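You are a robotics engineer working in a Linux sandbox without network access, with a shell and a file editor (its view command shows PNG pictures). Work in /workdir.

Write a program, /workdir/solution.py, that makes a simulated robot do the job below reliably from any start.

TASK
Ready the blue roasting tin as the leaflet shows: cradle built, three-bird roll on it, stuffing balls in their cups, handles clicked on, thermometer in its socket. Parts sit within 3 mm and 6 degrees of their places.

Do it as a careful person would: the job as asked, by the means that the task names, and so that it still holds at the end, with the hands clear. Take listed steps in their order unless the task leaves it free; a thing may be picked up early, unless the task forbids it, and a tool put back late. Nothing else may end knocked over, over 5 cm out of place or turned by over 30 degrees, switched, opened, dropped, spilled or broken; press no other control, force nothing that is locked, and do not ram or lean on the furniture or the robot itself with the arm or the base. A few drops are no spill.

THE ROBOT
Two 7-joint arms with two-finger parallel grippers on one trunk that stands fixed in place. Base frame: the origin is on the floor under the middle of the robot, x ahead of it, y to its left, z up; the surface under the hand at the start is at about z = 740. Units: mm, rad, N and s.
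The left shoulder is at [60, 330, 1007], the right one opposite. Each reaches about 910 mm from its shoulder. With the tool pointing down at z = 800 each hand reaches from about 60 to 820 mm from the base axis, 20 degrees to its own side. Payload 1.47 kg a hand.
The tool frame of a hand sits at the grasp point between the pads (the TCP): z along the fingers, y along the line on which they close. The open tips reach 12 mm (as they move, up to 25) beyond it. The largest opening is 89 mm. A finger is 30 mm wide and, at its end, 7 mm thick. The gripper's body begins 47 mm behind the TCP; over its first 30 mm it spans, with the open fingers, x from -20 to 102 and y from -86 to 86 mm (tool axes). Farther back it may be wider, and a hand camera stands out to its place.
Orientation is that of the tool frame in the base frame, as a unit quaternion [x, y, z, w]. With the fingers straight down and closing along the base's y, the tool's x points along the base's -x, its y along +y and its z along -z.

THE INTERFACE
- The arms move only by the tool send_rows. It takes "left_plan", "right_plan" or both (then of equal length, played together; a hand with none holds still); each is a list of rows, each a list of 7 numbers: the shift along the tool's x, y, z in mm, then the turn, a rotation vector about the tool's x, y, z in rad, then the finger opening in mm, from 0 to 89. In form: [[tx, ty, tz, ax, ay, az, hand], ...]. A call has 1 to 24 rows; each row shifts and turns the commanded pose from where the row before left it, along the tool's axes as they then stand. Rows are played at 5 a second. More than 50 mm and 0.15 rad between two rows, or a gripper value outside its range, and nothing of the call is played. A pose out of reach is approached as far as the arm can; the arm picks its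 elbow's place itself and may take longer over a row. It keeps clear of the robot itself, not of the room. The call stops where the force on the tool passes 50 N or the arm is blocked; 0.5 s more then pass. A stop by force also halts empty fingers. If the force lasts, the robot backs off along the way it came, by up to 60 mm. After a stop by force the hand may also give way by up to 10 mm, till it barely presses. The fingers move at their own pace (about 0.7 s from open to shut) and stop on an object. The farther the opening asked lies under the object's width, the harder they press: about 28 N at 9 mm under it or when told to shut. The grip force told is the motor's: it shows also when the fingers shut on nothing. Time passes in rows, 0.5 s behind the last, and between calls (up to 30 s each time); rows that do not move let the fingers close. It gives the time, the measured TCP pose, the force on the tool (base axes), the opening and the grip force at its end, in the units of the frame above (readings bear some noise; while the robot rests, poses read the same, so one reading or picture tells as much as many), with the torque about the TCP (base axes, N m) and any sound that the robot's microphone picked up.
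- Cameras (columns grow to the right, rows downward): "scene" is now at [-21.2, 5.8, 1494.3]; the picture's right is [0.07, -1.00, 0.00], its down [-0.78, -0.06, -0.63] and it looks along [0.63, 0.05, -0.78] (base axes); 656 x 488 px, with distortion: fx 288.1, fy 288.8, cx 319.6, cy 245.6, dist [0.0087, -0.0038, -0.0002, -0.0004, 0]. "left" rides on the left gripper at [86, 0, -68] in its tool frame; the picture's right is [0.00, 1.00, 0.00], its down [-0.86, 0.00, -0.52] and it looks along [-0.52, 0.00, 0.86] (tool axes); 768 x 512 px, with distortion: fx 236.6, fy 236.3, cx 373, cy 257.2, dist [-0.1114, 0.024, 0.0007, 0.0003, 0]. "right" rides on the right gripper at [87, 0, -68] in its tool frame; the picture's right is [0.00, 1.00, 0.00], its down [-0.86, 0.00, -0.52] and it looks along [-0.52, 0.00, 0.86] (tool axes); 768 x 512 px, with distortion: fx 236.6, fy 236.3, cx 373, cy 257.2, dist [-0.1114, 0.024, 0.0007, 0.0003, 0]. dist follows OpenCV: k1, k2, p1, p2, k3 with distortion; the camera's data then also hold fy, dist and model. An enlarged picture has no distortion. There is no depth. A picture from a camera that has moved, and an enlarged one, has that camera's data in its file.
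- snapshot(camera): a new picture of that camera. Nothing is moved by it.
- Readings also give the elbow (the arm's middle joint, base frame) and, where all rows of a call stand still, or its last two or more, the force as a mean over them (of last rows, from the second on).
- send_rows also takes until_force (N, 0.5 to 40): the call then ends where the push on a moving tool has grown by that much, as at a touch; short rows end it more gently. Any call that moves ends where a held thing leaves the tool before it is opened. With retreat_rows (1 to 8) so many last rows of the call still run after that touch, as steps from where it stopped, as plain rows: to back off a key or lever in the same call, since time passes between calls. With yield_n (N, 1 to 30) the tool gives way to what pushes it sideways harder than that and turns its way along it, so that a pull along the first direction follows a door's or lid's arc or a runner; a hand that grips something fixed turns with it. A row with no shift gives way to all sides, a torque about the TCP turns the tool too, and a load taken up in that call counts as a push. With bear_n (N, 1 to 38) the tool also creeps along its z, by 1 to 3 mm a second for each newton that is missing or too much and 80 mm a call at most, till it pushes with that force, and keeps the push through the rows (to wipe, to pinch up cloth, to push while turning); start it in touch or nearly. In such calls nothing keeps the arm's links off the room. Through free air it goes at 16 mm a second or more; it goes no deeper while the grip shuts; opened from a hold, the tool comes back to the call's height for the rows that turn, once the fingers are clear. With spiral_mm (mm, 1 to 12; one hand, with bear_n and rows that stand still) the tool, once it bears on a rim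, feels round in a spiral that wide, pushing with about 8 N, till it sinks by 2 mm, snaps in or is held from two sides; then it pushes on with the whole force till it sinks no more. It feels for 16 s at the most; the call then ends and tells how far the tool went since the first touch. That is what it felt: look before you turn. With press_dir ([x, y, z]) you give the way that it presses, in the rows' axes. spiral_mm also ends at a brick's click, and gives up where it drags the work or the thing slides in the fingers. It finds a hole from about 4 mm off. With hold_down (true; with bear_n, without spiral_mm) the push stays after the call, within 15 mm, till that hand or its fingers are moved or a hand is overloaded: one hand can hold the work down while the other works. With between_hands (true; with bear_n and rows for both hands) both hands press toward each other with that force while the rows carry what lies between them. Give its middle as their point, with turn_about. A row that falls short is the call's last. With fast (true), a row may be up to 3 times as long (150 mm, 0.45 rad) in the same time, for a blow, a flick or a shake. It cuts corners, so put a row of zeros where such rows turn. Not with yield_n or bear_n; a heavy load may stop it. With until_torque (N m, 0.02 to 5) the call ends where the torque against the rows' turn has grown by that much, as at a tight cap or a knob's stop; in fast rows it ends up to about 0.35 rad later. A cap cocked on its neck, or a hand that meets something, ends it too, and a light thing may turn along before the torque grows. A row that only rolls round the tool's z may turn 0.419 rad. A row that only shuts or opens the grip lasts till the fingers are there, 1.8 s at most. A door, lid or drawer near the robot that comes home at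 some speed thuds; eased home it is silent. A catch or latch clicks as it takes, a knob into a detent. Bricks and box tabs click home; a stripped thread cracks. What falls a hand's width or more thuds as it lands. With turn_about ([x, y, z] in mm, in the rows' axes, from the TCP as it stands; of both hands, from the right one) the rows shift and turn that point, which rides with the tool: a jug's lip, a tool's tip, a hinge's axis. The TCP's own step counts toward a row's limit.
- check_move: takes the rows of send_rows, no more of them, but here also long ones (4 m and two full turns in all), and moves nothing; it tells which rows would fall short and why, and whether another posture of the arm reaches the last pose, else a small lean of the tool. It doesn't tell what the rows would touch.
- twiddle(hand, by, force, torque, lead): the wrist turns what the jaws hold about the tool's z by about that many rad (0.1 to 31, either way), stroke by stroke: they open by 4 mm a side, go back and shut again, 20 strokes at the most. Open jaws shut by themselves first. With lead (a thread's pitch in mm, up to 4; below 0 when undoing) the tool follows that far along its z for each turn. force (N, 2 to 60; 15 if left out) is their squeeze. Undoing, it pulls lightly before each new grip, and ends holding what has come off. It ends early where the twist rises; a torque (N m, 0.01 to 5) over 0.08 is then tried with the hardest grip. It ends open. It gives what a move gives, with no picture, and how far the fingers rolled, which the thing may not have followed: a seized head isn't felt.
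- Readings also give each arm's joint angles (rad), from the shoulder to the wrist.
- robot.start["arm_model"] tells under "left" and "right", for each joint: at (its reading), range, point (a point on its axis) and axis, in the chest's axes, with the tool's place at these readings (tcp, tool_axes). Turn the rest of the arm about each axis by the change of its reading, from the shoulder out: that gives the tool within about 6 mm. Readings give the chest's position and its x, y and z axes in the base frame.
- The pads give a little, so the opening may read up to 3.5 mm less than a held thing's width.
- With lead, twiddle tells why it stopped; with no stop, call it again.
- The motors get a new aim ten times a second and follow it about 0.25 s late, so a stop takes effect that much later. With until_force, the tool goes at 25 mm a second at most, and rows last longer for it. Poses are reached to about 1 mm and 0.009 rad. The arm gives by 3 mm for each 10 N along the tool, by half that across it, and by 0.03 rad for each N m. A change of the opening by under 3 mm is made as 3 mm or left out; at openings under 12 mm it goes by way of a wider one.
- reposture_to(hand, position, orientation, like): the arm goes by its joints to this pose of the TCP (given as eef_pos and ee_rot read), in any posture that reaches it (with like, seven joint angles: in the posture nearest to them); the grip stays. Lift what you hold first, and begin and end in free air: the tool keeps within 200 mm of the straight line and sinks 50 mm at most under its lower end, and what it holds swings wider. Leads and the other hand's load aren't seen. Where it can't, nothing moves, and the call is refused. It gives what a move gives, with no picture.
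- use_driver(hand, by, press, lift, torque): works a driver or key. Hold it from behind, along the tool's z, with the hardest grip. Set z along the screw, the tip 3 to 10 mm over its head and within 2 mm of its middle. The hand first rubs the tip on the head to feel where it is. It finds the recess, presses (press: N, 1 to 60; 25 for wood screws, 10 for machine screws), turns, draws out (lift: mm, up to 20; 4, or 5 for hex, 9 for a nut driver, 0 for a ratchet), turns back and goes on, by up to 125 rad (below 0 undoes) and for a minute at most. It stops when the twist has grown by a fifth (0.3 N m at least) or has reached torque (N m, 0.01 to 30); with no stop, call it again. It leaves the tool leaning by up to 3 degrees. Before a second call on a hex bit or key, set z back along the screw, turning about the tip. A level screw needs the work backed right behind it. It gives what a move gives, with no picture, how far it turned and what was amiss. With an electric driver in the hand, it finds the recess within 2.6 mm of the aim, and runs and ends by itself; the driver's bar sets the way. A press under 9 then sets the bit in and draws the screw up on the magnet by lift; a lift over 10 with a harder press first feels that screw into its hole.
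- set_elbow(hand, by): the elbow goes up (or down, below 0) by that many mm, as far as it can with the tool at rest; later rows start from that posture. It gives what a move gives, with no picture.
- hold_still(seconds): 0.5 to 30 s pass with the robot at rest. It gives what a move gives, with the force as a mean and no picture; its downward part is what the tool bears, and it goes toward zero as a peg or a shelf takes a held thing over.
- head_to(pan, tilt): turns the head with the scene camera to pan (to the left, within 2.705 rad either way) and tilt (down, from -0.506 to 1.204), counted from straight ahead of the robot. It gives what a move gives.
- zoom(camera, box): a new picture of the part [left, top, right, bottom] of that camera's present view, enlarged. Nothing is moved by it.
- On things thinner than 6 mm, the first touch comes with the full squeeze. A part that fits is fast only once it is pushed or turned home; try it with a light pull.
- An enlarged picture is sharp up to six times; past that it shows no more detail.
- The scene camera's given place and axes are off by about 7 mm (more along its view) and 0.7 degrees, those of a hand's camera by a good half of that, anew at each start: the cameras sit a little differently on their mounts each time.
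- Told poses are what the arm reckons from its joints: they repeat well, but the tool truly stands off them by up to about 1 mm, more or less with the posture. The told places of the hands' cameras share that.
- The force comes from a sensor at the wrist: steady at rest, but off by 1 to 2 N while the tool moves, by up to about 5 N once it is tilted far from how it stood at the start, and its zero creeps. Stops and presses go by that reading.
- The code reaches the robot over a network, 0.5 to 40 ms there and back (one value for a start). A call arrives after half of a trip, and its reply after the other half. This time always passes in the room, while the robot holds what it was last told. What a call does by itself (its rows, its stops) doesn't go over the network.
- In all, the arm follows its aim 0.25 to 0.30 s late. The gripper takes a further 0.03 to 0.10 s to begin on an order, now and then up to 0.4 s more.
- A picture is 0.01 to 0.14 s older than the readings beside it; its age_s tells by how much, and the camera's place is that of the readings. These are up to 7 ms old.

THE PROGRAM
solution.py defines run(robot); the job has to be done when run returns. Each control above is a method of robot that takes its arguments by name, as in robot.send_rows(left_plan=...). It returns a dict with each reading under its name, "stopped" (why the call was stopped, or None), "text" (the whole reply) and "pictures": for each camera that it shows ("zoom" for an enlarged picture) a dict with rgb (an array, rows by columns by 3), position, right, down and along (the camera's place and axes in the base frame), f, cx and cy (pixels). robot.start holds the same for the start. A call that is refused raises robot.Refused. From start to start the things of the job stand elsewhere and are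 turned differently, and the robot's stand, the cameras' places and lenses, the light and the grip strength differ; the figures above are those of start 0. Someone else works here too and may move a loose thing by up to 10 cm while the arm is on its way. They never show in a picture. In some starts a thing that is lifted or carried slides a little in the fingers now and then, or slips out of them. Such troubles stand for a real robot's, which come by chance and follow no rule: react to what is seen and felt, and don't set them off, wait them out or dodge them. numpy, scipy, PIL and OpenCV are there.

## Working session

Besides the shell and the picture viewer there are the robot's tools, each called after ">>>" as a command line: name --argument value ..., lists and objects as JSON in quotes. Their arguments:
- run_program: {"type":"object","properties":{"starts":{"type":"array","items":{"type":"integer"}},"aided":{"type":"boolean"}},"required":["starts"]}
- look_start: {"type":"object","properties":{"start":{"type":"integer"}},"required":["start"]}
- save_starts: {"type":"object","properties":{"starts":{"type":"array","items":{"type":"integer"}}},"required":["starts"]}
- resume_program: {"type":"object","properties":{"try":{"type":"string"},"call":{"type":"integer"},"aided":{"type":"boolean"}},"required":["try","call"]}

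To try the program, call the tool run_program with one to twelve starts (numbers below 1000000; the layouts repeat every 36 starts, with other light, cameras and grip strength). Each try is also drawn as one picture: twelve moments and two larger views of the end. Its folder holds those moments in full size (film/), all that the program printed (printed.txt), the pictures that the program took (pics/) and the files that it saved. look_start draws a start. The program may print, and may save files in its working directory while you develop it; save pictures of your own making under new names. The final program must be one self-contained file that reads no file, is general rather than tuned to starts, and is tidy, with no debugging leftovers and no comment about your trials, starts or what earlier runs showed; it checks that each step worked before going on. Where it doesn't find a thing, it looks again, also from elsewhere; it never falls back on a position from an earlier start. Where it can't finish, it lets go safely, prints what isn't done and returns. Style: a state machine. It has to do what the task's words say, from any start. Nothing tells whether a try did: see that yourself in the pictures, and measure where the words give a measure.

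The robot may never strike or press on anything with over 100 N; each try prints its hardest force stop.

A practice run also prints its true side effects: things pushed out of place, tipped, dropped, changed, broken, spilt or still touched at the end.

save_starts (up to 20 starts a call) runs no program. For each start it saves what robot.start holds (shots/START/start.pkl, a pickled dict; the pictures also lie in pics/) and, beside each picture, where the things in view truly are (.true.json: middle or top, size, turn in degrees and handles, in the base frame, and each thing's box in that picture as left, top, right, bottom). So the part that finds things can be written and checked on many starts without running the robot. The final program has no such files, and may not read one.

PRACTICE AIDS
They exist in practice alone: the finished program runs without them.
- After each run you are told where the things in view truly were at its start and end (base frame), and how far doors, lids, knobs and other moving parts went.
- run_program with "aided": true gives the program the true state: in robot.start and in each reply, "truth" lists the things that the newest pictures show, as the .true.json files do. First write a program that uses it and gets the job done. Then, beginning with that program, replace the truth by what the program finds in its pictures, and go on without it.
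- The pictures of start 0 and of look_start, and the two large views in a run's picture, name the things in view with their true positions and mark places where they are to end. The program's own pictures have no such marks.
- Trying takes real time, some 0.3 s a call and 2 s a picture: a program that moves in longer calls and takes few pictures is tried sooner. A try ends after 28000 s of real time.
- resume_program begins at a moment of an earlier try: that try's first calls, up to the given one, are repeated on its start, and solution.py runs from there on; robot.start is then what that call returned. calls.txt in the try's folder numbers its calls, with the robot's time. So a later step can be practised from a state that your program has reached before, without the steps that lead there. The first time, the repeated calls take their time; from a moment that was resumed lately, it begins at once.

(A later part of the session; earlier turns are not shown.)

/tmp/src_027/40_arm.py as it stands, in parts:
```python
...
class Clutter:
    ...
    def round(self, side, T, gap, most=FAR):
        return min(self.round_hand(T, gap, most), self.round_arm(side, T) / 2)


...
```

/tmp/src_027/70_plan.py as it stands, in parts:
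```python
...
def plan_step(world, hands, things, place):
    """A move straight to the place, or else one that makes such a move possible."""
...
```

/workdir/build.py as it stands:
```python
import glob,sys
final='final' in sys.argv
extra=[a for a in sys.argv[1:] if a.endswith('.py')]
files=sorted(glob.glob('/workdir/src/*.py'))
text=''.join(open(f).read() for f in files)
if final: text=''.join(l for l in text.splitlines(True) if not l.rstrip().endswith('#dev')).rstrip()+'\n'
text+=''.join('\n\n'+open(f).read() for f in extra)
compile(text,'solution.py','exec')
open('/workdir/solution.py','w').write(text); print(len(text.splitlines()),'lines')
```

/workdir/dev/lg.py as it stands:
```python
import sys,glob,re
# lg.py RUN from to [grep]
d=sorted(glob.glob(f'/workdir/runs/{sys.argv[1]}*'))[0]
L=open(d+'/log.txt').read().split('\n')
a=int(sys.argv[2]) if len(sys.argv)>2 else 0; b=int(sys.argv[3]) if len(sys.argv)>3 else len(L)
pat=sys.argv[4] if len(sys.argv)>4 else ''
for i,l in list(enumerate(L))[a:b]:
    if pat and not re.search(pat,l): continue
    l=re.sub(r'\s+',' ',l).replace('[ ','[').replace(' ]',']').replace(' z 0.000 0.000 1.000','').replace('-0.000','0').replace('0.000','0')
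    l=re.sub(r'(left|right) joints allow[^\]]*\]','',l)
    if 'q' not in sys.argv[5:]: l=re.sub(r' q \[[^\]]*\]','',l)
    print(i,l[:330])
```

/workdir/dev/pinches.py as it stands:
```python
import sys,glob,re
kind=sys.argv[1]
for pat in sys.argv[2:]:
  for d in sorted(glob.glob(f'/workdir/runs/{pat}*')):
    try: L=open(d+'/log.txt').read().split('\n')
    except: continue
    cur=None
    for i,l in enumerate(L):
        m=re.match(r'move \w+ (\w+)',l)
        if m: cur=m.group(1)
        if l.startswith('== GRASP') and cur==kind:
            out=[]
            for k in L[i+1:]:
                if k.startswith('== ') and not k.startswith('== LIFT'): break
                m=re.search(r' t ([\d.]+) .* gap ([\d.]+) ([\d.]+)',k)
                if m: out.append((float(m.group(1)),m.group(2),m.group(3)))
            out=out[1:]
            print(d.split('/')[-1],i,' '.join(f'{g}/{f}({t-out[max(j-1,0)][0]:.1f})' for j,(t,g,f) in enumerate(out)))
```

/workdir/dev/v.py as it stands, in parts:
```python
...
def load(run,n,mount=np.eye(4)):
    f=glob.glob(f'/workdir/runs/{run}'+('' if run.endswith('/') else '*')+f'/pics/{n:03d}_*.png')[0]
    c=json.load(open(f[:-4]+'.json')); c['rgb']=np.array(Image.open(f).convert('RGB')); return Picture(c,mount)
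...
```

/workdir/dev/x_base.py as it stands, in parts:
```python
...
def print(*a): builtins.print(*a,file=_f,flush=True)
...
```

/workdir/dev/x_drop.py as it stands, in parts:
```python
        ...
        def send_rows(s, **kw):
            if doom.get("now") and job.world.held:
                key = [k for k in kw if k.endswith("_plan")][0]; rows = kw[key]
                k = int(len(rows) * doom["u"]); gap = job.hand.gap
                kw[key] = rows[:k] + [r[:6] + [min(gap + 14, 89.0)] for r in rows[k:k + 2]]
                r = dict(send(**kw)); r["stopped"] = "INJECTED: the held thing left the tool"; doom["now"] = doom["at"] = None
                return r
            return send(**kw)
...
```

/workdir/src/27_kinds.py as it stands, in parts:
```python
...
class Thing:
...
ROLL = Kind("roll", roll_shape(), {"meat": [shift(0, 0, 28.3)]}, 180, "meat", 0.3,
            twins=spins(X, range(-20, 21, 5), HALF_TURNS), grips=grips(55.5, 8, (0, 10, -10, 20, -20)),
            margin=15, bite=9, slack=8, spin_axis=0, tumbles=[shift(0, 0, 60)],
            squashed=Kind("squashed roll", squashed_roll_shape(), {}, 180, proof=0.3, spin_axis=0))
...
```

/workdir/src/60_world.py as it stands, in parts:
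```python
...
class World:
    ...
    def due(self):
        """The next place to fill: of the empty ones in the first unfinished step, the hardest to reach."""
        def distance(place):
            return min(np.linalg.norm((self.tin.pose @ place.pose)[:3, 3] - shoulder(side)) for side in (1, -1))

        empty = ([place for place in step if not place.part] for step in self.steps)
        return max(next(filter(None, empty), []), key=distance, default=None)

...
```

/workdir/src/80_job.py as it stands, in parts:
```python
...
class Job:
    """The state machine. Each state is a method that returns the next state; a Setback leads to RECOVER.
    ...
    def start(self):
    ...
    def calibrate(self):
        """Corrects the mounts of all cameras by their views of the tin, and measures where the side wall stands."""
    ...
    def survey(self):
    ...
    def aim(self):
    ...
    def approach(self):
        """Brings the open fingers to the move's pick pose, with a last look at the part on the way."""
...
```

```bash
cd /workdir && python3 -c "
import pickle,numpy as np
np.set_printoptions(linewidth=200,suppress=True)
for s in (7,43,14,5):
    o=pickle.load(open(f'runs/034_start{s}/grip.pkl','rb'))
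    print('start',s, [ (i,m) for i,(m,x) in enumerate(o) if i%40==0])
    print('   F:',' '.join('%.0f'%x[-1][2] for m,x in o))
    for i,(m,x) in enumerate(o[:14]):
        x=np.array(x)
        print('       ',i,m,x[1:,1],x[1:,2],np.diff(x[:,0]).round(1))
"
```

```text
start 7 [(0, 'M1'), (40, 'M4'), (80, 'M2')]
   F: 8 3 5 2 10 2 6 3 3 4 3 2 4 6 2 3 2 5 3 8 8 3 3 6 4 7 2 2 6 3 7 3 2 3 6 2 4 4 3 2 6 4 5 3 3 8 2 3 2 3 2 2 2 0 3 3 2 6 5 1 6 3 4 2 2 3 2 3 5 3 4 2 4 2 2 2 2 3 6 3 3 3 3 2 3 2 2 2 3 3 2 3 2 3 3 2 3 3 2 2 2 5 3 3 4 3 2 2 3 3 3 3 2 2 2 5 5 2 2 2
        0 M1 [58.8 56.4 51.6 52.  44.5 48.8] [ 0.1  0.8  3.5  4.8 16.3  8.3] [1.  1.4 1.8 1.4 0.8 1. ]
        1 M1 [58.8 55.6 52.8 49.1 45.6 45.6] [0.1 0.  0.1 2.1 3.1 3. ] [1.  0.7 1.4 0.7 1.  0.8]
        2 M1 [58.8 55.6 52.4 49.7 48.4 48.8] [0.  0.1 0.1 1.9 6.1 4.6] [1.  1.3 1.3 0.8 1.5 1.1]
        3 M1 [58.  55.2 52.4 48.8 46.8 46.8] [0.1 0.1 0.  2.6 2.4 2.5] [1.  0.7 0.8 1.  0.9 0.8]
        4 M1 [58.8 55.6 52.8 50.4 44.5 50.1] [ 0.   0.   0.1  1.3 17.4  9.9] [1.  1.3 1.3 1.4 0.8 0.7]
        5 M1 [58.8 55.6 52.8 51.2 48.  46.8] [0.1 0.  0.1 1.4 7.4 1.8] [0.9 1.3 1.4 1.4 1.8 1.3]
        6 M1 [58.  54.9 52.4 49.1 50.1 47.6] [0.1 0.  0.7 2.2 2.7 5.5] [1.  1.4 0.7 1.  1.7 1.2]
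        7 M1 [58.  54.9 52.4 49.1 48.  46.4] [0.1 0.1 0.5 1.9 2.9 3.1] [1.  0.8 1.3 0.9 1.4 0.8]
        8 M1 [58.4 55.2 52.4 49.1 46.4 46.4] [0.2 0.  0.  2.7 2.5 2.6] [1.  1.3 1.4 0.7 1.  0.8]
        9 M1 [58.4 55.2 52.4 50.8 48.  48.4] [0.  0.1 0.1 2.4 3.4 4.4] [1.  1.3 1.4 1.5 1.4 1. ]
        10 M1 [58.4 55.6 52.4 49.7 50.4 47.6] [0.  0.  0.  1.8 2.2 2.8] [0.9 1.4 1.3 1.3 1.5 1.4]
        11 M1 [58.8 55.6 52.8 49.1 48.8 50.4] [0.  0.  0.  2.3 5.2 2.1] [0.9 1.3 1.4 0.7 1.5 1.2]
        12 M1 [58.8 55.6 52.8 49.7 48.8 48.4] [0.  0.1 0.  2.4 4.8 4.3] [0.9 1.4 0.7 1.3 1.4 1.1]
        13 M1 [58.4 55.2 52.4 50.4 44.5 48. ] [ 0.   0.1  0.   1.8 17.2  5.6] [0.9 1.4 0.7 1.4 0.7 0.7]
start 43 [(0, 'M1'), (40, 'M4'), (80, 'M2')]
   F: 5 6 5 5 5 6 4 4 3 4 5 4 3 3 3 4 2 3 3 3 3 2 3 3 3 3 3 3 2 3 3 3 3 3 3 4 5 2 3 3 2 2 3 3 3 4 3 3 2 4 5 8 3 3 3 3 3 3 3 3 2 3 3 3 2 7 3 5 2 2 3 2 3 2 3 4 2 3 3 3 2 2 3 3 3 2 3 3 2 3 3 3 2 2 2 3 2 3 3 3 3 3 3 3 3 3 2 2 2 3 2 2 3 3 3 3 3 2 3 3
        0 M1 [58.7 52.1 53.2 49.2 47.1 47.1] [ 0.  16.5  2.3  3.5  5.2  5.1] [1.  0.7 1.2 1.7 1.  0.7]
        1 M1 [58.3 56.  52.1 49.6 47.7 47.7] [0.  2.  2.8 4.1 5.  5.6] [0.9 1.3 1.  0.7 1.  0.7]
        2 M1 [58.3 56.4 52.1 49.2 47.1 47.1] [0.  2.7 3.3 3.5 5.4 4.8] [1.1 1.3 1.  0.7 1.  0.7]
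        3 M1 [58.  56.  52.1 49.6 47.7 47.7] [0.1 2.  2.7 3.8 5.4 4.8] [0.9 1.3 1.  0.9 1.  0.7]
        4 M1 [58.3 56.  52.1 49.2 47.1 48.1] [0.  1.4 3.3 3.8 5.  5.2] [0.9 1.3 1.  0.7 1.  1.4]
        5 M1 [58.  56.  52.1 49.2 47.1 47.1] [0.1 2.7 2.7 3.5 5.7 5.7] [1.  0.7 1.  0.9 1.  0.7]
        6 M1 [58.  56.  52.1 49.2 48.1 48.1] [0.  1.9 2.7 3.1 4.6 4.4] [0.9 1.3 1.  0.9 1.5 0.8]
        7 M1 [58.7 55.7 52.1 51.1 43.5 47.7] [ 0.   0.1  2.9  6.3 19.   3.7] [1.  1.4 0.7 1.3 0.8 0.6]
        8 M1 [58.3 55.3 53.2 49.2 46.4 46.4] [0.  0.  2.  2.5 2.7 3. ] [0.9 1.3 1.3 1.  0.9 0.8]
        9 M1 [58.  55.3 52.8 50.4 45.6 45.6] [0.  0.1 2.  3.  4.2 3.7] [1.  1.2 1.3 1.4 0.7 0.8]
        10 M1 [58.3 55.7 53.2 49.2 46.7 46.7] [0.1 0.1 1.2 2.8 3.8 4.6] [1.  1.3 1.3 0.9 1.  0.7]
        11 M1 [58.7 55.7 53.2 49.2 47.1 46.7] [0.  0.1 0.8 2.8 5.1 4.3] [0.9 1.3 1.3 0.9 1.  0.8]
        12 M1 [58.3 55.7 53.2 48.8 46.4 46. ] [0.1 0.  1.4 2.3 3.3 3.1] [1.  1.2 1.3 1.  0.7 0.8]
        13 M1 [58.  55.3 52.8 50.4 48.5 46.7] [0.  0.  1.9 2.4 3.8 2.7] [1.  0.7 1.3 1.4 1.3 0.8]
start 14 [(0, 'M2'), (40, 'M1'), (80, 'M4')]
   F: 4 4 4 4 5 5 3 3 4 5 2 3 3 2 3 3 4 5 6 3 3 4 4 4 4 3 3 3 3 3 4 3 3 3 4 4 3 3 2 3 3 2 3 5 3 3 2 3 4 3 5 2 3 2 3 4 3 3 3 2 3 3 3 3 2 4 4 3 3 3 3 3 7 2 4 2 3 6 3 2 3 3 2 3 4 2 6 3 2 4 3 6 2 6 3 3 2 3 4 4 3 4 3 5 3 2 7 4 11 3 4 4 2 2 9 3 3 4 2 3
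        0 M2 [47.7 47.7 47.7] [4.9 5.1 4.4] [1.4 0.9 1. ]
        1 M2 [50.1 45.6 45.6] [7.5 3.3 3.5] [1.7 1.  1. ]
        2 M2 [45.3 45.3 45.3] [3.7 4.3 4.4] [1.4 1.  1. ]
        3 M2 [47.1 47.1 47.1] [3.1 3.4 3.8] [1.8 0.9 1. ]
        4 M2 [48.3 48.3 46.8] [5.4 5.3 5.3] [1.7 1.  1.1]
        5 M2 [44.7 45.3 45.3] [4.5 4.6 4.8] [2.2 0.9 1. ]
        6 M2 [47.1 47.1 47.1] [3.7 3.2 3.4] [1.4 0.9 1. ]
        7 M2 [47.1 47.1 47.1] [2.8 2.9 2.8] [1.3 1.  1. ]
        8 M2 [47.1 47.1 47.1] [3.2 2.9 3.5] [1.1 1.  1. ]
        9 M2 [44.7 44.7 45.3] [4.4 4.4 5. ] [1.3 1.  1. ]
        10 M2 [47.1 47.1 47.1] [2.4 2.7 2.3] [1.4 1.  1. ]
        11 M2 [47.1 47.1 47.1] [3.2 3.7 2.6] [1.4 1.  0.9]
        12 M2 [47.1 47.1 47.1] [3.1 2.8 3.1] [1.4 1.  0.9]
        13 M2 [47.1 47.1 47.1] [2.9 1.9 2.4] [1.4 0.9 1. ]
start 5 [(0, 'M2'), (40, 'M1'), (80, 'M4')]
   F: 5 5 6 5 6 5 5 4 5 6 4 5 5 5 4 5 5 5 4 3 5 4 4 4 2 2 3 3 2 2 2 3 3 3 3 3 3 3 3 3 3 3 3 4 2 2 3 3 3 3 3 5 2 4 3 3 2 3 2 2 2 2 2 3 3 2 3 2 4 2 2 3 4 2 3 3 3 2 3 2 3 3 3 3 4 2 2 4 3 4 3 3 2 4 3 3 7 3 2 3 3 3 2 3 2 0 3 3 2 2 2 2 3 2 2 2 2 2 2 3
        0 M2 [48. 48. 48.] [4.4 4.6 4.8] [1.6 0.9 1. ]
        1 M2 [47.5 47.5 47.5] [4.7 5.4 4.9] [1.7 0.9 1. ]
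        2 M2 [47.5 47.5 47.5] [5.  5.1 5.6] [1.9 1.  1. ]
        3 M2 [47.5 47.5 47.5] [5.6 5.5 4.9] [1.9 1.  1. ]
        4 M2 [47.5 47.5 47.5] [6.1 5.8 5.8] [1.9 1.  0.9]
        5 M2 [47.5 47.5 47.5] [4.3 5.2 5.4] [1.7 0.9 1. ]
        6 M2 [47.5 47.5 47.5] [4.9 4.7 5.4] [1.7 0.9 1. ]
        7 M2 [48.  48.5 48.5] [4.5 5.3 4. ] [1.1 1.  0.9]
        8 M2 [47.5 47.5 47.5] [5.5 5.5 5. ] [1.7 0.9 1. ]
        9 M2 [47.5 47.5 47.5] [4.9 5.4 5.6] [1.7 0.9 1. ]
        10 M2 [48.5 48.5 48.5] [4.1 4.4 4.3] [1.1 1.  0.9]
        11 M2 [47.5 47.5 47.5] [5.5 4.9 5.3] [2.1 0.9 1. ]
        12 M2 [48.5 47.5 47.5] [4.6 5.8 4.6] [1.3 1.  0.9]
        13 M2 [47.5 47.5 47.5] [5.1 4.7 4.9] [1.7 1.  0.9]
```

```bash
cd /workdir && for r in 032_start0 032_start3 033_start17 033_start39 033_start7 033_start43 033_start14 033_start5; do echo $r; python3 dev/lg.py $r 0 999 "^    [lr] t|fit roll" | tail -2 | cut -c1-200; done; grep -h "move .* roll" runs/02[47]*/log.txt runs/030*/log.txt | cut -c1-80 | awk '{print $2}' | sort | uniq -c
```

```text
032_start0
121  fit roll (734.7 -252.6 773.6 yaw 90.7 z 0 0.020 1.000) moved [0.54 -0.04 -0. -0. 0. 0.45] proof 0.56
123  r t 98.4 [735.11 -252.59 787.16] e [0.33 0.46 0.17 0. -0.14 0.09] F [0.3 -0.1 -0.3] M [0.02 0.04 -0.01] gap 69.9 0.0 
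032_start3
120  fit roll (628.6 -140.7 771.3 yaw 90.0 z 0 0.024 1.000) moved [-0.16 -0.39 0. 0. 0. -0.31] proof 0.7
122  r t 98.6 [627.94 -141.02 784.81] e [-0.86 -0.25 0.17 0.08 0.02 0.] F [-0.6 -0.1 0.1] M [0.01 -0.07 0.] gap 69.9 0.0 
033_start17
119  fit roll (629.2 -138.0 773.6 yaw 90.2 z 0 0.018 1.000) moved [0.8 -0.25 0. 0. 0. 0.08] proof 0.62
121  r t 93.2 [628.34 -138.77 786.85] e [-0.19 -0.63 0.44 -0.24 -0.19 -0.08] F [-0.4 -0.2 0.1] M [0.02 -0.07 0.01] gap 70.1 0.0 
033_start39
120  fit roll (629.7 -139.0 772.8 yaw 90.1 z 0 0.005 1.000) moved [-0.82 -0.06 0. -0. -0. 0.15] proof 0.63
122  r t 96.0 [628.89 -138.08 785.86] e [0.06 -0.78 0.65 -0. 0.13 -0.07] F [0. -0.2 0.2] M [0.02 0. 0.] gap 69.9 0.0 
033_start7
120  fit roll (679.7 -89.7 772.5 yaw 89.8 z 0 0.008 1.000) moved [-0.12 -0.18 0. 0. -0. -0.18] proof 0.63
122  r t 98.1 [679.39 -89.53 786.3] e [-0.11 -0.17 -0.11 -0. 0.15 0.12] F [0. 0.4 -0.1] M [-0.05 0. -0.01] gap 69.9 0.0 
033_start43
124  fit roll (680.2 -89.9 772.8 yaw 89.9 z 0 0.020 1.000) moved [0.02 0.02 0. 0. 0. -0.09] proof 0.68
126  r t 99.8 [679.96 -89.67 786.5] e [-0.01 -0.23 -0.01 0.08 0.07 0.11] F [0.3 0.1 0.] M [-0.01 0.04 -0.01] gap 69.9 0.0 
033_start14
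123  fit roll (679.4 -239.3 771.9 yaw 90.1 z 0 0.016 1.000) moved [-0.09 0.06 0. -0. -0. -0.25] proof 0.74
125  r t 95.7 [679.56 -238.37 785.45] e [0.61 0.08 0.19 -0. 0.26 -0.02] F [0.3 0.2 0.1] M [-0.04 0.05 -0.01] gap 69.9 0.1 
033_start5
123  fit roll (633.1 -244.9 772.0 yaw 89.8 z 0 0.009 1.000) moved [-0.18 0.01 0. 0. -0. -0.17] proof 0.65
125  r t 96.0 [633.4 -244.29 786.01] e [0.31 0.28 -0.29 0.32 0. -0.06] F [-0.1 -0.1 0.1] M [0.02 -0.01 0.] gap 70.0 0.1 
      9 left
     28 right
```

```bash
cd /workdir && for k in rod frame handle thermometer; do echo $k; python3 dev/pinches.py $k 027 030 | python3 -c "
import sys,re,collections,numpy as np
d=collections.defaultdict(list)
for l in sys.stdin:
    p=l.split(); m=re.match(r'([\d.]+)/([\d.]+)\(([\d.]+)',p[-1]); m2=re.match(r'([\d.]+)/([\d.]+)\(([\d.]+)',p[-2])
    if m and m2 and float(m.group(1))<45: d[int(p[0].split('start')[1])].append((float(m.group(1)),float(m.group(2)),float(m2.group(3))))
print('  '.join('s%d %.1f/%.0f/%.1f'%(k,*np.median(v,0)) for k,v in sorted(d.items())))
"; done
```

```text
rod
s0 6.7/28/1.0  s1 6.8/26/1.0  s2 6.8/28/0.9  s3 6.8/28/0.9  s4 6.8/25/0.9  s5 6.8/26/1.0  s6 6.8/28/1.0  s7 6.8/23/1.0  s8 6.9/28/1.0  s9 6.4/24/0.9  s10 6.7/27/1.0  s11 6.8/27/0.9  s12 6.8/28/0.9  s13 6.4/28/1.0  s14 6.6/28/1.0  s15 6.7/24/1.0  s16 6.8/28/0.9  s17 6.5/28/1.0
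frame
s0 6.1/28/0.9  s1 6.0/26/1.1  s2 6.0/27/1.0  s3 6.0/27/0.9  s4 6.0/25/0.9  s5 6.0/26/0.9  s6 6.0/28/0.9  s7 6.0/23/1.1  s8 6.0/28/1.1  s9 6.1/23/0.9  s10 6.1/27/1.0  s11 6.1/27/1.1  s12 6.0/28/0.9  s13 6.0/28/0.9  s14 6.0/28/1.0  s15 6.1/24/1.2  s16 5.9/28/1.1  s17 6.0/28/1.1
handle
s0 18.6/26/1.0  s1 18.0/24/1.0  s2 17.9/26/0.9  s3 17.9/28/0.9  s4 17.9/23/0.9  s5 18.6/26/0.9  s6 18.0/26/1.0  s8 17.9/26/1.0  s9 18.0/22/1.0  s10 17.9/25/0.9  s11 18.1/26/1.0  s12 18.0/24/1.0  s13 18.1/25/0.9  s14 18.0/24/1.1  s15 18.1/23/0.9  s16 18.0/25/1.0  s17 18.0/27/1.0
thermometer
s0 26.2/25/1.1  s1 26.3/23/1.2  s2 38.6/24/1.0  s3 26.2/26/0.9  s4 26.2/23/0.9  s5 38.8/21/0.9  s6 26.1/25/1.0  s8 38.9/23/1.0  s10 38.4/24/1.0  s11 38.4/22/1.2  s13 38.8/25/1.1  s14 38.4/23/1.0  s15 26.2/21/0.9  s16 26.1/26/0.9  s17 38.9/24/1.0
```

```bash
cd /workdir && cat > dev/x_pinch.py <<'E'
def run(robot):
    job = Job(robot)
    job.start(); job.calibrate(); job.survey()
    world = job.world
    for step in world.steps[:4]:
        for place in step: place.part = Thing(place.kind, world.tin.pose @ place.pose)
    job.move = plan_step(world, job.hands, [t for t in world.loose if t.kind is ROLL], world.due())
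    job.aim(); job.approach()
    hand, out = job.hand, []
    def read(r): return (r.get('t'), r.get(hand.name + '_finger_gap'), r.get(hand.name + '_gripper_force'))
    def rows(*gs, dz=0.0, **kw):
        return read(robot.send_rows(**{hand.name + "_plan": [[0, 0, dz, 0, 0, 0, g] for i, g in enumerate(gs)]}, **kw))
    r = robot.snapshot(camera="scene"); print(list(r.keys()))
    for k in range(40):
        x = [rows(70.5), rows(70.5, dz=-3), rows(46.5, dz=3)]
        if k < 8 and 't' in r:
            for j in range(8):
                x.append(read(robot.snapshot(camera="scene"))); time.sleep(0.06)
        x += [read(robot.hold_still(seconds=0.5)), read(robot.hold_still(seconds=0.5)), rows(46.5), rows(46.5)]
        out.append(('M5', x))
        pickle.dump(out, open('grip.pkl', 'wb'))
    rows(70.5)
E
python3 build.py dev/x_pinch.py
```

```text
2390 lines
```

>>> run_program --starts '[7,14]'

```text
start 7: the program ran to its end; ended at 365 s after 337 calls; force stops 0; side effects: roast roll broken; picture: runs/035_start7/film.png
truly, at the start (base frame, mm): blue roasting tin middle [546.0, 175.0, 758.0], turned -2.0 degrees; cradle frame middle [548.0, 472.0, 791.0], turned -91.0 degrees; cradle frame middle [547.0, 424.0, 791.0], turned -91.0 degrees; cradle rod middle [655.0, 512.0, 759.0], turned -90.0 degrees; cradle rod middle [687.0, 512.0, 759.0], turned -90.0 degrees; cradle rod middle [719.0, 512.0, 759.0], turned -90.0 degrees; cradle rod middle [751.0, 512.0, 759.0], turned -90.0 degrees; cradle rod middle [783.0, 512.0, 759.0], turned -90.0 degrees; three-bird roll middle [679.0, -90.0, 772.0], turned -90.0 degrees; stuffing ball middle [776.0, 34.0, 755.0], turned -5.0 degrees; stuffing ball middle [594.0, -65.0, 759.0],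 turned 101.0 degrees; stuffing ball middle [384.0, -97.0, 755.0], turned -47.0 degrees; stuffing ball middle [345.0, -158.0, 755.0], turned -84.0 degrees; stuffing ball middle [787.0, -64.0, 755.0], turned -175.0 degrees; stuffing ball middle [825.0, -150.0, 755.0], turned -67.0 degrees; stuffing ball middle [437.0, -36.0, 755.0], turned -128.0 degrees
truly, at the end (base frame, mm): blue roasting tin middle [546.0, 175.0, 758.0], turned -2.0 degrees; cradle frame middle [548.0, 472.0, 791.0], turned -91.0 degrees; cradle frame middle [547.0, 424.0, 791.0], turned -91.0 degrees; cradle rod middle [655.0, 512.0, 759.0], turned -90.0 degrees; cradle rod middle [687.0, 512.0, 759.0], turned -90.0 degrees; cradle rod middle [719.0, 512.0, 759.0], turned -90.0 degrees; cradle rod middle [751.0, 512.0, 759.0], turned -90.0 degrees; cradle rod middle [783.0, 512.0, 759.0], turned -90.0 degrees; three-bird roll middle [679.0, -87.0, 772.0], turned -90.0 degrees; stuffing ball middle [776.0, 34.0, 755.0], turned -5.0 degrees; stuffing ball middle [594.0, -65.0, 759.0], turned 101.0 degrees; stuffing ball middle [384.0, -97.0, 755.0], turned -47.0 degrees; stuffing ball middle [345.0, -158.0, 755.0], turned -84.0 degrees; stuffing ball middle [787.0, -64.0, 755.0], turned -175.0 degrees; stuffing ball middle [825.0, -150.0, 755.0], turned -67.0 degrees; stuffing ball middle [437.0, -36.0, 755.0], turned -128.0 degrees
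['stopped', 'text', 'taken', 'pictures']

start 14: the program ran to its end; ended at 363 s after 338 calls; force stops 0; side effects: roast roll broken; picture: runs/035_start14/film.png
truly, at the start (base frame, mm): blue roasting tin middle [615.0, 60.0, 758.0], turned -90.0 degrees; cradle frame middle [558.0, 309.0, 791.0], turned -89.0 degrees; cradle frame middle [559.0, 261.0, 791.0], turned -89.0 degrees; cradle rod middle [659.0, 336.0, 759.0], turned -89.0 degrees; cradle rod middle [691.0, 337.0, 759.0], turned -89.0 degrees; cradle rod middle [723.0, 337.0, 759.0], turned -89.0 degrees; cradle rod middle [755.0, 338.0, 759.0], turned -89.0 degrees; cradle rod middle [787.0, 338.0, 759.0], turned -89.0 degrees; three-bird roll middle [679.0, -240.0, 772.0], turned -90.0 degrees; stuffing ball middle [535.0, -143.0, 759.0], turned -129.0 degrees; stuffing ball middle [354.0, -267.0, 755.0], turned -70.0 degrees; stuffing ball middle [350.0, -40.0, 755.0], turned -55.0 degrees; stuffing ball middle [411.0, -117.0, 755.0], turned 7.0 degrees; stuffing ball middle [414.0, 102.0, 755.0], turned 24.0 degrees; stuffing ball middle [435.0, -254.0, 755.0], turned -151.0 degrees; stuffing ball middle [615.0, -326.0, 759.0], turned 88.0 degrees
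truly, at the end (base frame, mm): blue roasting tin middle [615.0, 60.0, 758.0], turned -90.0 degrees; cradle frame middle [558.0, 309.0, 791.0], turned -89.0 degrees; cradle frame middle [559.0, 261.0, 791.0], turned -89.0 degrees; cradle rod middle [659.0, 336.0, 759.0], turned -89.0 degrees; cradle rod middle [691.0, 337.0, 759.0], turned -89.0 degrees; cradle rod middle [723.0, 337.0, 759.0], turned -89.0 degrees; cradle rod middle [755.0, 338.0, 759.0], turned -89.0 degrees; cradle rod middle [787.0, 338.0, 759.0], turned -89.0 degrees; three-bird roll middle [679.0, -239.0, 772.0], turned -90.0 degrees; stuffing ball middle [535.0, -143.0, 759.0], turned -129.0 degrees; stuffing ball middle [354.0, -267.0, 755.0], turned -70.0 degrees; stuffing ball middle [350.0, -40.0, 755.0], turned -55.0 degrees; stuffing ball middle [411.0, -117.0, 755.0], turned 7.0 degrees; stuffing ball middle [414.0, 102.0, 755.0], turned 24.0 degrees; stuffing ball middle [435.0, -254.0, 755.0], turned -151.0 degrees; stuffing ball middle [615.0, -326.0, 759.0], turned 88.0 degrees
['stopped', 'text', 'taken', 'pictures']
```

```bash
cd /workdir && python3 -c "
import pickle,numpy as np
np.set_printoptions(linewidth=200,suppress=True)
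for s in (7,14):
    o=pickle.load(open(f'runs/035_start{s}/grip.pkl','rb'))
    print('start',s)
    print('   F:',' '.join('%.0f'%x[-1][2] for m,x in o))
    for i,(m,x) in enumerate(o[:22]):
        x=np.array(x)
        print('       ',i,m,x[2:,1],x[2:,2],np.diff(x[1:,0]).round(1))
"
```

```text
start 7
   F: 6 6 3 2 4 4 5 5 4 2 5 3 4 12 5 4 3 2 4 5 2 5 2 4 5 5 4 3 5 5 5 5 4 2 6 4 2 4 4 4
        0 M5 [47.6 48.  48.  47.6 47.6] [5.7 5.5 5.1 5.5 5.5] [1.3 1.1 1.  0.8 0.7]
        1 M5 [47.6 47.6 47.6 47.6 47.6] [4.9 5.6 5.6 5.  5.6] [1.3 1.1 1.  0.8 0.7]
        2 M5 [46.8 48.8 46.8 46.8 46.8] [6.7 7.1 3.2 2.6 3.2] [1.3 1.  1.  0.8 0.8]
        3 M5 [47.6 47.2 46.8 46.8 46.8] [6.5 3.6 2.6 2.2 2.1] [2.1 1.1 1.  1.6 0.7]
        4 M5 [48.4 48.  48.  48.  48. ] [4.9 4.6 4.6 4.2 4.4] [0.7 1.1 1.  0.7 0.8]
        5 M5 [46.4 49.1 49.1 48.4 47.2] [7.7 7.8 5.3 6.7 4.2] [0.7 1.1 1.  1.2 1.6]
        6 M5 [46. 46. 46. 46. 46.] [5.  4.9 5.3 4.9 4.7] [1.4 1.  1.  0.8 0.7]
        7 M5 [48. 48. 48. 48. 48.] [4.5 4.7 4.7 4.2 4.6] [0.7 1.1 1.  0.8 0.7]
        8 M5 [46.8 47.2 48.  48.  48. ] [7.4 5.4 7.8 6.6 4.2] [0.8 1.  1.  1.  1.1]
        9 M5 [42.8 44.5 46.8 47.2 47.2] [13.7 16.7  4.3  2.5  2. ] [1.3 1.  1.1 1.3 0.7]
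        10 M5 [48.8 47.2 47.2 47.2 47.2] [4.7 5.1 4.8 4.7 4.8] [0.8 1.  1.  0.8 0.7]
        11 M5 [46.8 45.6 47.2 46.4 46.4] [ 6.6 14.5  4.3  2.9  3. ] [1.3 1.1 1.  0.8 0.7]
        12 M5 [48.8 47.6 47.6 47.6 47.6] [4.5 4.9 4.7 4.  4. ] [0.8 1.  1.  0.8 0.7]
        13 M5 [43.9 45.2 45.6 47.2 49.1] [14.4 15.1 16.3  5.4 11.7] [0.9 1.1 1.  0.7 0.8]
        14 M5 [48.8 47.6 47.6 47.2 47.6] [5.6 4.7 4.1 4.6 4.7] [0.8 1.  1.  0.8 0.7]
        15 M5 [48.8 47.6 47.6 47.6 47.6] [5.1 4.6 4.3 4.1 4.4] [0.7 1.1 1.  0.8 0.7]
        16 M5 [47.6 56.  47.6 47.6 47.6] [6.4 0.  3.4 2.9 3. ] [1.8 1.  1.  0.8 0.8]
        17 M5 [43.2 43.6 45.2 48.4 47.2] [ 0.  14.9 14.4  4.8  2.5] [1.4 1.  1.1 0.6 0.8]
        18 M5 [48. 48. 48. 48. 48.] [3.7 4.2 3.7 4.3 4.4] [1.4 1.  1.  0.8 0.7]
        19 M5 [48.  47.6 47.6 47.6 47.6] [4.2 4.8 4.  4.8 4.7] [0.7 1.1 1.  0.8 0.7]
        20 M5 [46.8 48.4 49.1 46.4 46.4] [6.8 6.7 5.7 2.7 2.3] [0.7 1.1 1.  0.8 0.7]
        21 M5 [46.8 46.  46.  46.  46. ] [7.9 5.6 5.8 5.9 5.4] [0.7 1.1 1.  0.7 0.8]
start 14
   F: 6 2 3 3 4 2 4 6 5 4 3 4 6 5 5 5 4 5 5 6 4 5 4 5 4 4 4 5 5 6 3 4 5 5 5 5 2 3 2 4
        0 M5 [48. 48. 48. 48. 48.] [5.6 4.7 5.  4.9 5.7] [1.3 1.  1.1 0.7 0.8]
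        1 M5 [47.7 47.7 47.1 47.1 47.1] [11.1  8.2  2.4  2.5  2.5] [0.8 1.  1.  0.8 0.7]
        2 M5 [48.  48.  46.8 45.9 45.6] [ 5.2  5.  10.   4.1  3.4] [0.7 1.1 1.  1.1 0.8]
        3 M5 [49.2 45.9 45.9 45.9 45.9] [0.1 2.7 3.1 3.3 3.2] [1.3 1.1 1.  0.7 0.8]
        4 M5 [48.  48.  47.7 47.7 47.7] [4.4 4.4 4.6 4.4 4.5] [1.3 1.  1.  0.8 0.8]
        5 M5 [44.4 55.2 42.9 48.3 45.9] [0.1 0.2 0.  4.5 2.2] [1.3 1.1 1.  0.5 0.8]
        6 M5 [47.7 47.7 47.7 47.7 47.7] [4.8 4.2 4.7 3.8 4. ] [1.3 1.  1.1 0.7 0.8]
        7 M5 [44.7 44.7 44.7 44.7 44.7] [4.9 5.9 5.4 6.2 6.1] [1.3 1.  1.  0.8 0.8]
        8 M5 [44.7 44.7 44.7 44.7 45.3] [5.  4.1 4.7 3.9 5.3] [1.3 1.1 1.  0.8 0.7]
        9 M5 [47.7 47.7 47.7 47.7 47.7] [4.7 3.8 4.3 4.5 4.4] [1.3 1.  1.  0.8 0.8]
        10 M5 [47.1 45.9 45.9 45.9 45.9] [6.7 2.8 2.9 2.7 2.7] [1.8 1.  1.  0.8 0.8]
        11 M5 [47.7 47.7 47.7 47.7 47.7] [4.3 4.2 4.  4.3 4.5] [1.3 1.  1.1 0.7 0.8]
        12 M5 [45.6 45.6 45.6 45.6 45.6] [5.5 6.1 5.6 5.6 5.6] [1.3 1.  1.  0.8 0.8]
        13 M5 [45.6 45.6 45.6 45.6 45.6] [5.7 5.1 4.6 4.6 5.1] [1.3 1.1 1.  0.7 0.8]
        14 M5 [45.9 45.3 45.3 45.3 45.3] [5.8 5.  5.2 4.7 5.3] [1.3 1.  1.  0.8 0.8]
        15 M5 [45.3 44.7 45.3 45.3 45.3] [4.4 4.8 5.1 5.2 4.8] [1.3 1.1 1.  0.8 0.7]
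        16 M5 [47.1 47.7 47.7 47.7 47.7] [3.9 4.2 4.  3.9 4.2] [1.4 1.  1.  0.8 0.7]
        17 M5 [45.9 45.6 45.6 45.6 45.6] [6.4 4.8 5.7 5.4 5.1] [0.7 1.1 1.  0.8 0.7]
        18 M5 [49.5 47.7 49.5 45.3 45.6] [6.5 2.  8.9 4.1 4.8] [1.7 1.  1.  0.8 0.8]
        19 M5 [44.7 45.3 45.3 45.3 45.3] [3.9 5.4 5.1 4.8 5.5] [1.3 1.1 1.  0.8 0.7]
        20 M5 [48.9 46.8 46.8 46.8 46.8] [5.5 4.5 4.  4.2 4.1] [0.7 1.1 1.  0.8 0.7]
        21 M5 [45.6 45.3 45.3 45.3 45.3] [5.4 5.7 6.  5.6 5.2] [0.9 1.  1.  0.8 0.8]
```

```bash
cd /workdir && python3 - <<'E'
s=open('dev/x_pinch.py').read()
a=s.index("    r = robot.snapshot"); 
s=s[:a]+'''    for k in range(50):
        out.append(('45', [rows(70.5), rows(45), rows(45)]))
    pickle.dump(out, open('grip.pkl', 'wb'))
    rows(70.5)
'''
open('dev/x_pinch.py','w').write(s)
E
python3 build.py dev/x_pinch.py; python3 -c "
import pickle,numpy as np,collections
for r in ('031_start0','031_start7','032_start0','032_start3','032_start7'):
    o=pickle.load(open(f'runs/{r}/grip.pkl','rb'))
    a=np.array([x for k,x in o if k=='A'])
    print(r,sorted(collections.Counter(np.diff(a[:,:,0])[:,0].round(1).tolist()).items()), sorted(collections.Counter(a[:,1,1].tolist()).items()))
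"
```

```text
2384 lines
031_start0 [(0.9, 8), (1.0, 12), (1.1, 11), (1.2, 8), (1.3, 1)] [(46.0, 16), (46.4, 19), (46.8, 5)]
031_start7 [(0.9, 17), (1.0, 6), (1.2, 16), (1.4, 1)] [(46.0, 11), (46.4, 20), (46.8, 9)]
032_start0 [(0.9, 6), (1.0, 20), (1.1, 9), (1.2, 9), (1.3, 1), (1.4, 1), (1.5, 1), (1.8, 2), (1.9, 1)] [(48.1, 32), (48.3, 17), (48.7, 1)]
032_start3 [(0.9, 21), (1.0, 11), (1.1, 4), (1.2, 13), (1.4, 1)] [(47.6, 3), (48.1, 25), (48.4, 22)]
032_start7 [(0.9, 4), (1.0, 1), (1.1, 3), (1.2, 10), (1.5, 1), (1.6, 8), (1.7, 14), (1.8, 4), (1.9, 2), (2.0, 1), (2.2, 1), (2.5, 1)] [(43.2, 1), (44.9, 1), (45.2, 2), (45.6, 1), (46.0, 1), (47.2, 6), (47.6, 15), (48.0, 9), (48.4, 3), (49.1, 2), (49.7, 7), (50.1, 1), (50.4, 1)]
```

>>> run_program --starts '[7,14,5]'

```text
start 7: the program ran to its end; ended at 280 s after 206 calls; force stops 0; side effects: none; picture: runs/036_start7/film.png
truly, at the start (base frame, mm): blue roasting tin middle [546.0, 175.0, 758.0], turned -2.0 degrees; cradle frame middle [548.0, 472.0, 791.0], turned -91.0 degrees; cradle frame middle [547.0, 424.0, 791.0], turned -91.0 degrees; cradle rod middle [655.0, 512.0, 759.0], turned -90.0 degrees; cradle rod middle [687.0, 512.0, 759.0], turned -90.0 degrees; cradle rod middle [719.0, 512.0, 759.0], turned -90.0 degrees; cradle rod middle [751.0, 512.0, 759.0], turned -90.0 degrees; cradle rod middle [783.0, 512.0, 759.0], turned -90.0 degrees; three-bird roll middle [679.0, -90.0, 772.0], turned -90.0 degrees; stuffing ball middle [776.0, 34.0, 755.0], turned -5.0 degrees; stuffing ball middle [594.0, -65.0, 759.0], turned 101.0 degrees; stuffing ball middle [384.0, -97.0, 755.0], turned -47.0 degrees; stuffing ball middle [345.0, -158.0, 755.0], turned -84.0 degrees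; stuffing ball middle [787.0, -64.0, 755.0], turned -175.0 degrees; stuffing ball middle [825.0, -150.0, 755.0], turned -67.0 degrees; stuffing ball middle [437.0, -36.0, 755.0], turned -128.0 degrees
truly, at the end (base frame, mm): blue roasting tin middle [546.0, 175.0, 758.0], turned -2.0 degrees; cradle frame middle [548.0, 472.0, 791.0], turned -91.0 degrees; cradle frame middle [547.0, 424.0, 791.0], turned -91.0 degrees; cradle rod middle [655.0, 512.0, 759.0], turned -90.0 degrees; cradle rod middle [687.0, 512.0, 759.0], turned -90.0 degrees; cradle rod middle [719.0, 512.0, 759.0], turned -90.0 degrees; cradle rod middle [751.0, 512.0, 759.0], turned -90.0 degrees; cradle rod middle [783.0, 512.0, 759.0], turned -90.0 degrees; three-bird roll middle [679.0, -90.0, 772.0], turned -90.0 degrees; stuffing ball middle [776.0, 34.0, 755.0], turned -5.0 degrees; stuffing ball middle [594.0, -65.0, 759.0], turned 101.0 degrees; stuffing ball middle [384.0, -97.0, 755.0], turned -47.0 degrees; stuffing ball middle [345.0, -158.0, 755.0], turned -84.0 degrees; stuffing ball middle [787.0, -64.0, 755.0], turned -175.0 degrees; stuffing ball middle [825.0, -150.0, 755.0], turned -67.0 degrees; stuffing ball middle [437.0, -36.0, 755.0], turned -128.0 degrees

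start 14: the program ran to its end; ended at 252 s after 207 calls; force stops 0; side effects: roast roll broken; picture: runs/036_start14/film.png
truly, at the start (base frame, mm): blue roasting tin middle [615.0, 60.0, 758.0], turned -90.0 degrees; cradle frame middle [558.0, 309.0, 791.0], turned -89.0 degrees; cradle frame middle [559.0, 261.0, 791.0], turned -89.0 degrees; cradle rod middle [659.0, 336.0, 759.0], turned -89.0 degrees; cradle rod middle [691.0, 337.0, 759.0], turned -89.0 degrees; cradle rod middle [723.0, 337.0, 759.0], turned -89.0 degrees; cradle rod middle [755.0, 338.0, 759.0], turned -89.0 degrees; cradle rod middle [787.0, 338.0, 759.0], turned -89.0 degrees; three-bird roll middle [679.0, -240.0, 772.0], turned -90.0 degrees; stuffing ball middle [535.0, -143.0, 759.0], turned -129.0 degrees; stuffing ball middle [354.0, -267.0, 755.0], turned -70.0 degrees; stuffing ball middle [350.0, -40.0, 755.0], turned -55.0 degrees; stuffing ball middle [411.0, -117.0, 755.0], turned 7.0 degrees; stuffing ball middle [414.0, 102.0, 755.0], turned 24.0 degrees; stuffing ball middle [435.0, -254.0, 755.0], turned -151.0 degrees; stuffing ball middle [615.0, -326.0, 759.0], turned 88.0 degrees
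truly, at the end (base frame, mm): blue roasting tin middle [615.0, 60.0, 758.0], turned -90.0 degrees; cradle frame middle [558.0, 309.0, 791.0], turned -89.0 degrees; cradle frame middle [559.0, 261.0, 791.0], turned -89.0 degrees; cradle rod middle [659.0, 336.0, 759.0], turned -89.0 degrees; cradle rod middle [691.0, 337.0, 759.0], turned -89.0 degrees; cradle rod middle [723.0, 337.0, 759.0], turned -89.0 degrees; cradle rod middle [755.0, 338.0, 759.0], turned -89.0 degrees; cradle rod middle [787.0, 338.0, 759.0], turned -89.0 degrees; three-bird roll middle [679.0, -239.0, 772.0], turned -89.0 degrees; stuffing ball middle [535.0, -143.0, 759.0], turned -129.0 degrees; stuffing ball middle [354.0, -267.0, 755.0], turned -70.0 degrees; stuffing ball middle [350.0, -40.0, 755.0], turned -55.0 degrees; stuffing ball middle [411.0, -117.0, 755.0], turned 7.0 degrees; stuffing ball middle [414.0, 102.0, 755.0], turned 24.0 degrees; stuffing ball middle [435.0, -254.0, 755.0], turned -151.0 degrees; stuffing ball middle [615.0, -326.0, 759.0], turned 88.0 degrees

start 5: the program ran to its end; ended at 262 s after 207 calls; force stops 0; side effects: none; picture: runs/036_start5/film.png
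truly, at the start (base frame, mm): blue roasting tin middle [543.0, 64.0, 758.0], turned 90.0 degrees; cradle frame middle [503.0, 317.0, 791.0], turned -102.0 degrees; cradle frame middle [493.0, 270.0, 791.0], turned -102.0 degrees; cradle rod middle [607.0, 359.0, 759.0], turned -92.0 degrees; cradle rod middle [639.0, 358.0, 759.0], turned -92.0 degrees; cradle rod middle [671.0, 357.0, 759.0], turned -92.0 degrees; cradle rod middle [703.0, 355.0, 759.0], turned -92.0 degrees; cradle rod middle [735.0, 354.0, 759.0], turned -92.0 degrees; three-bird roll middle [633.0, -245.0, 772.0], turned -90.0 degrees; stuffing ball middle [336.0, -100.0, 755.0], turned -93.0 degrees; stuffing ball middle [342.0, -353.0, 755.0], turned -7.0 degrees; stuffing ball middle [515.0, -219.0, 759.0], turned -60.0 degrees; stuffing ball middle [474.0, -338.0, 759.0], turned 148.0 degrees; stuffing ball middle [383.0, -157.0, 755.0], turned 25.0 degrees; stuffing ball middle [310.0, -196.0, 755.0], turned 88.0 degrees; stuffing ball middle [773.0, -190.0, 755.0], turned 161.0 degrees
truly, at the end (base frame, mm): blue roasting tin middle [543.0, 64.0, 758.0], turned 90.0 degrees; cradle frame middle [503.0, 317.0, 791.0], turned -102.0 degrees; cradle frame middle [493.0, 270.0, 791.0], turned -102.0 degrees; cradle rod middle [607.0, 359.0, 759.0], turned -92.0 degrees; cradle rod middle [639.0, 358.0, 759.0], turned -92.0 degrees; cradle rod middle [671.0, 357.0, 759.0], turned -92.0 degrees; cradle rod middle [703.0, 355.0, 759.0], turned -92.0 degrees; cradle rod middle [735.0, 354.0, 759.0], turned -92.0 degrees; three-bird roll middle [633.0, -245.0, 772.0], turned -90.0 degrees; stuffing ball middle [336.0, -100.0, 755.0], turned -93.0 degrees; stuffing ball middle [342.0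, -353.0, 755.0], turned -7.0 degrees; stuffing ball middle [516.0, -219.0, 759.0], turned -60.0 degrees; stuffing ball middle [474.0, -338.0, 759.0], turned 148.0 degrees; stuffing ball middle [383.0, -157.0, 755.0], turned 25.0 degrees; stuffing ball middle [310.0, -196.0, 755.0], turned 88.0 degrees; stuffing ball middle [773.0, -190.0, 755.0], turned 161.0 degrees
```

```bash
cd /workdir && python3 -c "
import pickle,numpy as np
for s in (7,14,5):
    o=pickle.load(open(f'runs/036_start{s}/grip.pkl','rb'))
    print('start',s)
    print('  '.join('%.1f/%.1f(%.1f)%.1f/%.1f'%(x[1][1],x[1][2],x[1][0]-x[0][0],x[2][1],x[2][2]) for m,x in o[:(50 if s!=5 else 25)]))
"
```

```text
start 7
46.8/6.5(1.6)46.8/6.3  46.8/6.8(1.7)46.8/6.9  46.4/6.7(1.5)46.4/6.9  47.2/6.9(2.1)46.8/5.7  46.4/6.8(1.6)46.4/6.7  46.8/6.4(1.9)46.8/6.0  46.8/6.9(1.5)46.8/6.8  46.8/6.1(1.1)47.2/6.3  46.8/5.8(1.8)46.8/5.5  46.4/6.5(1.9)46.4/6.1  46.4/6.2(1.5)46.4/6.6  46.4/6.2(2.1)46.4/6.6  46.4/5.7(1.9)46.4/6.3  47.2/6.0(2.0)46.4/5.8  47.2/5.9(1.0)46.8/5.6  46.4/6.5(1.5)46.4/7.2  46.8/6.1(2.2)46.8/6.1  46.8/5.2(1.9)46.8/5.5  46.4/5.9(1.5)46.4/6.4  46.8/5.3(1.6)46.8/5.9  46.4/6.6(1.8)46.8/6.3  46.0/8.8(2.0)46.8/5.4  46.4/6.3(1.9)46.4/6.4  47.6/4.5(1.5)46.4/5.9  47.2/6.6(1.9)47.2/6.3  46.0/8.2(0.9)46.4/6.0  46.0/8.4(1.0)46.8/4.6  46.8/5.6(1.6)46.8/6.3  46.4/6.8(1.9)46.4/6.4  47.6/4.6(1.5)46.4/6.2  47.2/5.5(0.9)46.8/5.5  47.2/5.9(0.9)46.8/5.7  46.4/4.2(1.9)46.8/5.9  46.4/7.3(1.8)46.4/6.8  47.2/5.3(0.9)46.8/6.1  46.4/6.3(1.7)46.8/5.8  46.4/6.0(1.9)46.4/6.5  46.8/5.5(1.5)46.8/5.9  46.4/5.9(1.9)46.4/5.6  46.8/6.5(2.1)46.8/5.9  46.4/4.6(1.6)46.8/5.6  46.4/6.2(1.7)46.4/6.6  46.8/5.4(1.5)46.8/5.3  46.4/6.6(1.7)46.8/5.8  46.8/5.5(1.9)46.8/5.6  46.4/6.1(1.7)46.4/5.8  45.6/7.4(0.9)46.8/5.6  46.4/6.7(1.6)46.4/6.7  46.8/6.4(1.9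)46.4/6.0  46.8/5.5(1.9)46.8/5.4
start 14
43.5/21.0(1.1)48.3/2.8  48.3/2.6(1.8)48.3/1.0  44.1/3.3(1.4)44.1/3.7  45.9/2.8(1.2)45.9/2.6  45.9/2.9(1.2)45.9/2.8  43.2/4.5(1.2)43.2/4.2  43.5/4.9(1.2)43.2/5.0  46.5/5.0(1.6)44.7/2.8  44.1/4.3(0.9)43.5/3.7  45.6/3.3(1.1)45.6/3.2  45.6/2.5(1.2)45.9/3.1  45.9/2.7(1.4)45.9/2.9  45.9/2.9(1.2)45.9/2.7  43.2/3.8(1.2)43.2/4.3  43.2/4.0(1.2)43.2/4.2  42.9/5.1(1.1)42.9/4.6  45.9/2.1(1.2)45.9/2.8  43.2/4.6(1.2)43.2/4.2  43.5/3.9(1.2)43.5/3.6  43.2/4.5(1.4)43.2/4.2  43.5/3.5(1.1)43.5/3.5  46.5/3.7(1.1)45.9/4.1  43.2/3.7(1.2)43.2/3.3  44.1/3.2(1.4)43.5/3.5  46.5/3.5(1.2)45.9/3.3  43.5/4.4(1.2)43.5/4.3  43.2/4.3(1.2)43.2/4.1  43.5/4.3(1.1)43.5/2.9  45.6/2.4(1.0)45.6/3.1  45.6/2.5(1.2)45.6/2.8  45.6/2.6(1.2)45.6/2.6  45.6/2.1(1.0)45.9/3.0  45.9/2.7(1.2)45.6/2.7  45.6/2.7(0.9)45.6/3.3  45.9/3.7(0.9)45.9/3.9  43.5/4.3(1.4)43.2/4.0  43.5/4.4(1.2)43.5/3.6  43.5/3.9(1.2)43.2/3.7  44.1/3.9(1.4)44.1/3.6  45.6/3.0(1.1)45.9/2.8  45.9/2.2(1.1)45.9/2.2  43.5/3.9(1.2)43.5/4.0  45.6/2.8(1.2)45.6/3.1  45.9/3.4(1.2)45.9/3.8  43.5/4.1(1.2)43.2/4.0  43.2/3.9(1.1)43.2/4.2  42.9/4.4(1.1)42.9/4.9  45.9/2.7(1.0)45.6/2.5  45.6/2.9(1.2)45.6/2.8  45.6/2.8(1.2)45.6/2.6
start 5
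46.8/5.9(1.9)46.8/5.2  46.8/6.9(1.7)46.8/7.2  46.8/6.6(1.7)46.8/6.9  46.8/6.0(1.6)46.8/6.2  46.8/6.0(1.7)46.8/6.6  46.8/6.2(1.7)46.8/6.0  46.8/6.2(1.5)46.8/5.8  46.8/7.4(1.7)46.8/6.7  46.8/5.8(1.5)46.8/5.8  46.8/6.7(1.7)46.8/6.7  46.8/5.8(1.9)46.8/5.9  47.2/6.1(1.0)46.8/5.9  46.8/6.3(1.7)46.8/6.2  46.8/6.3(1.6)46.8/6.4  46.8/6.2(1.6)46.8/6.3  47.2/6.1(0.9)46.8/5.3  46.8/6.7(1.7)47.2/7.1  46.8/5.5(1.6)46.8/6.0  46.8/6.3(1.7)46.8/6.6  46.8/6.1(1.7)46.8/6.6  46.8/6.0(1.6)46.8/6.6  46.8/6.4(1.6)46.8/6.6  46.8/6.3(1.2)47.2/5.9  46.8/6.1(1.5)46.8/6.0  46.8/6.1(1.6)46.8/6.1
```

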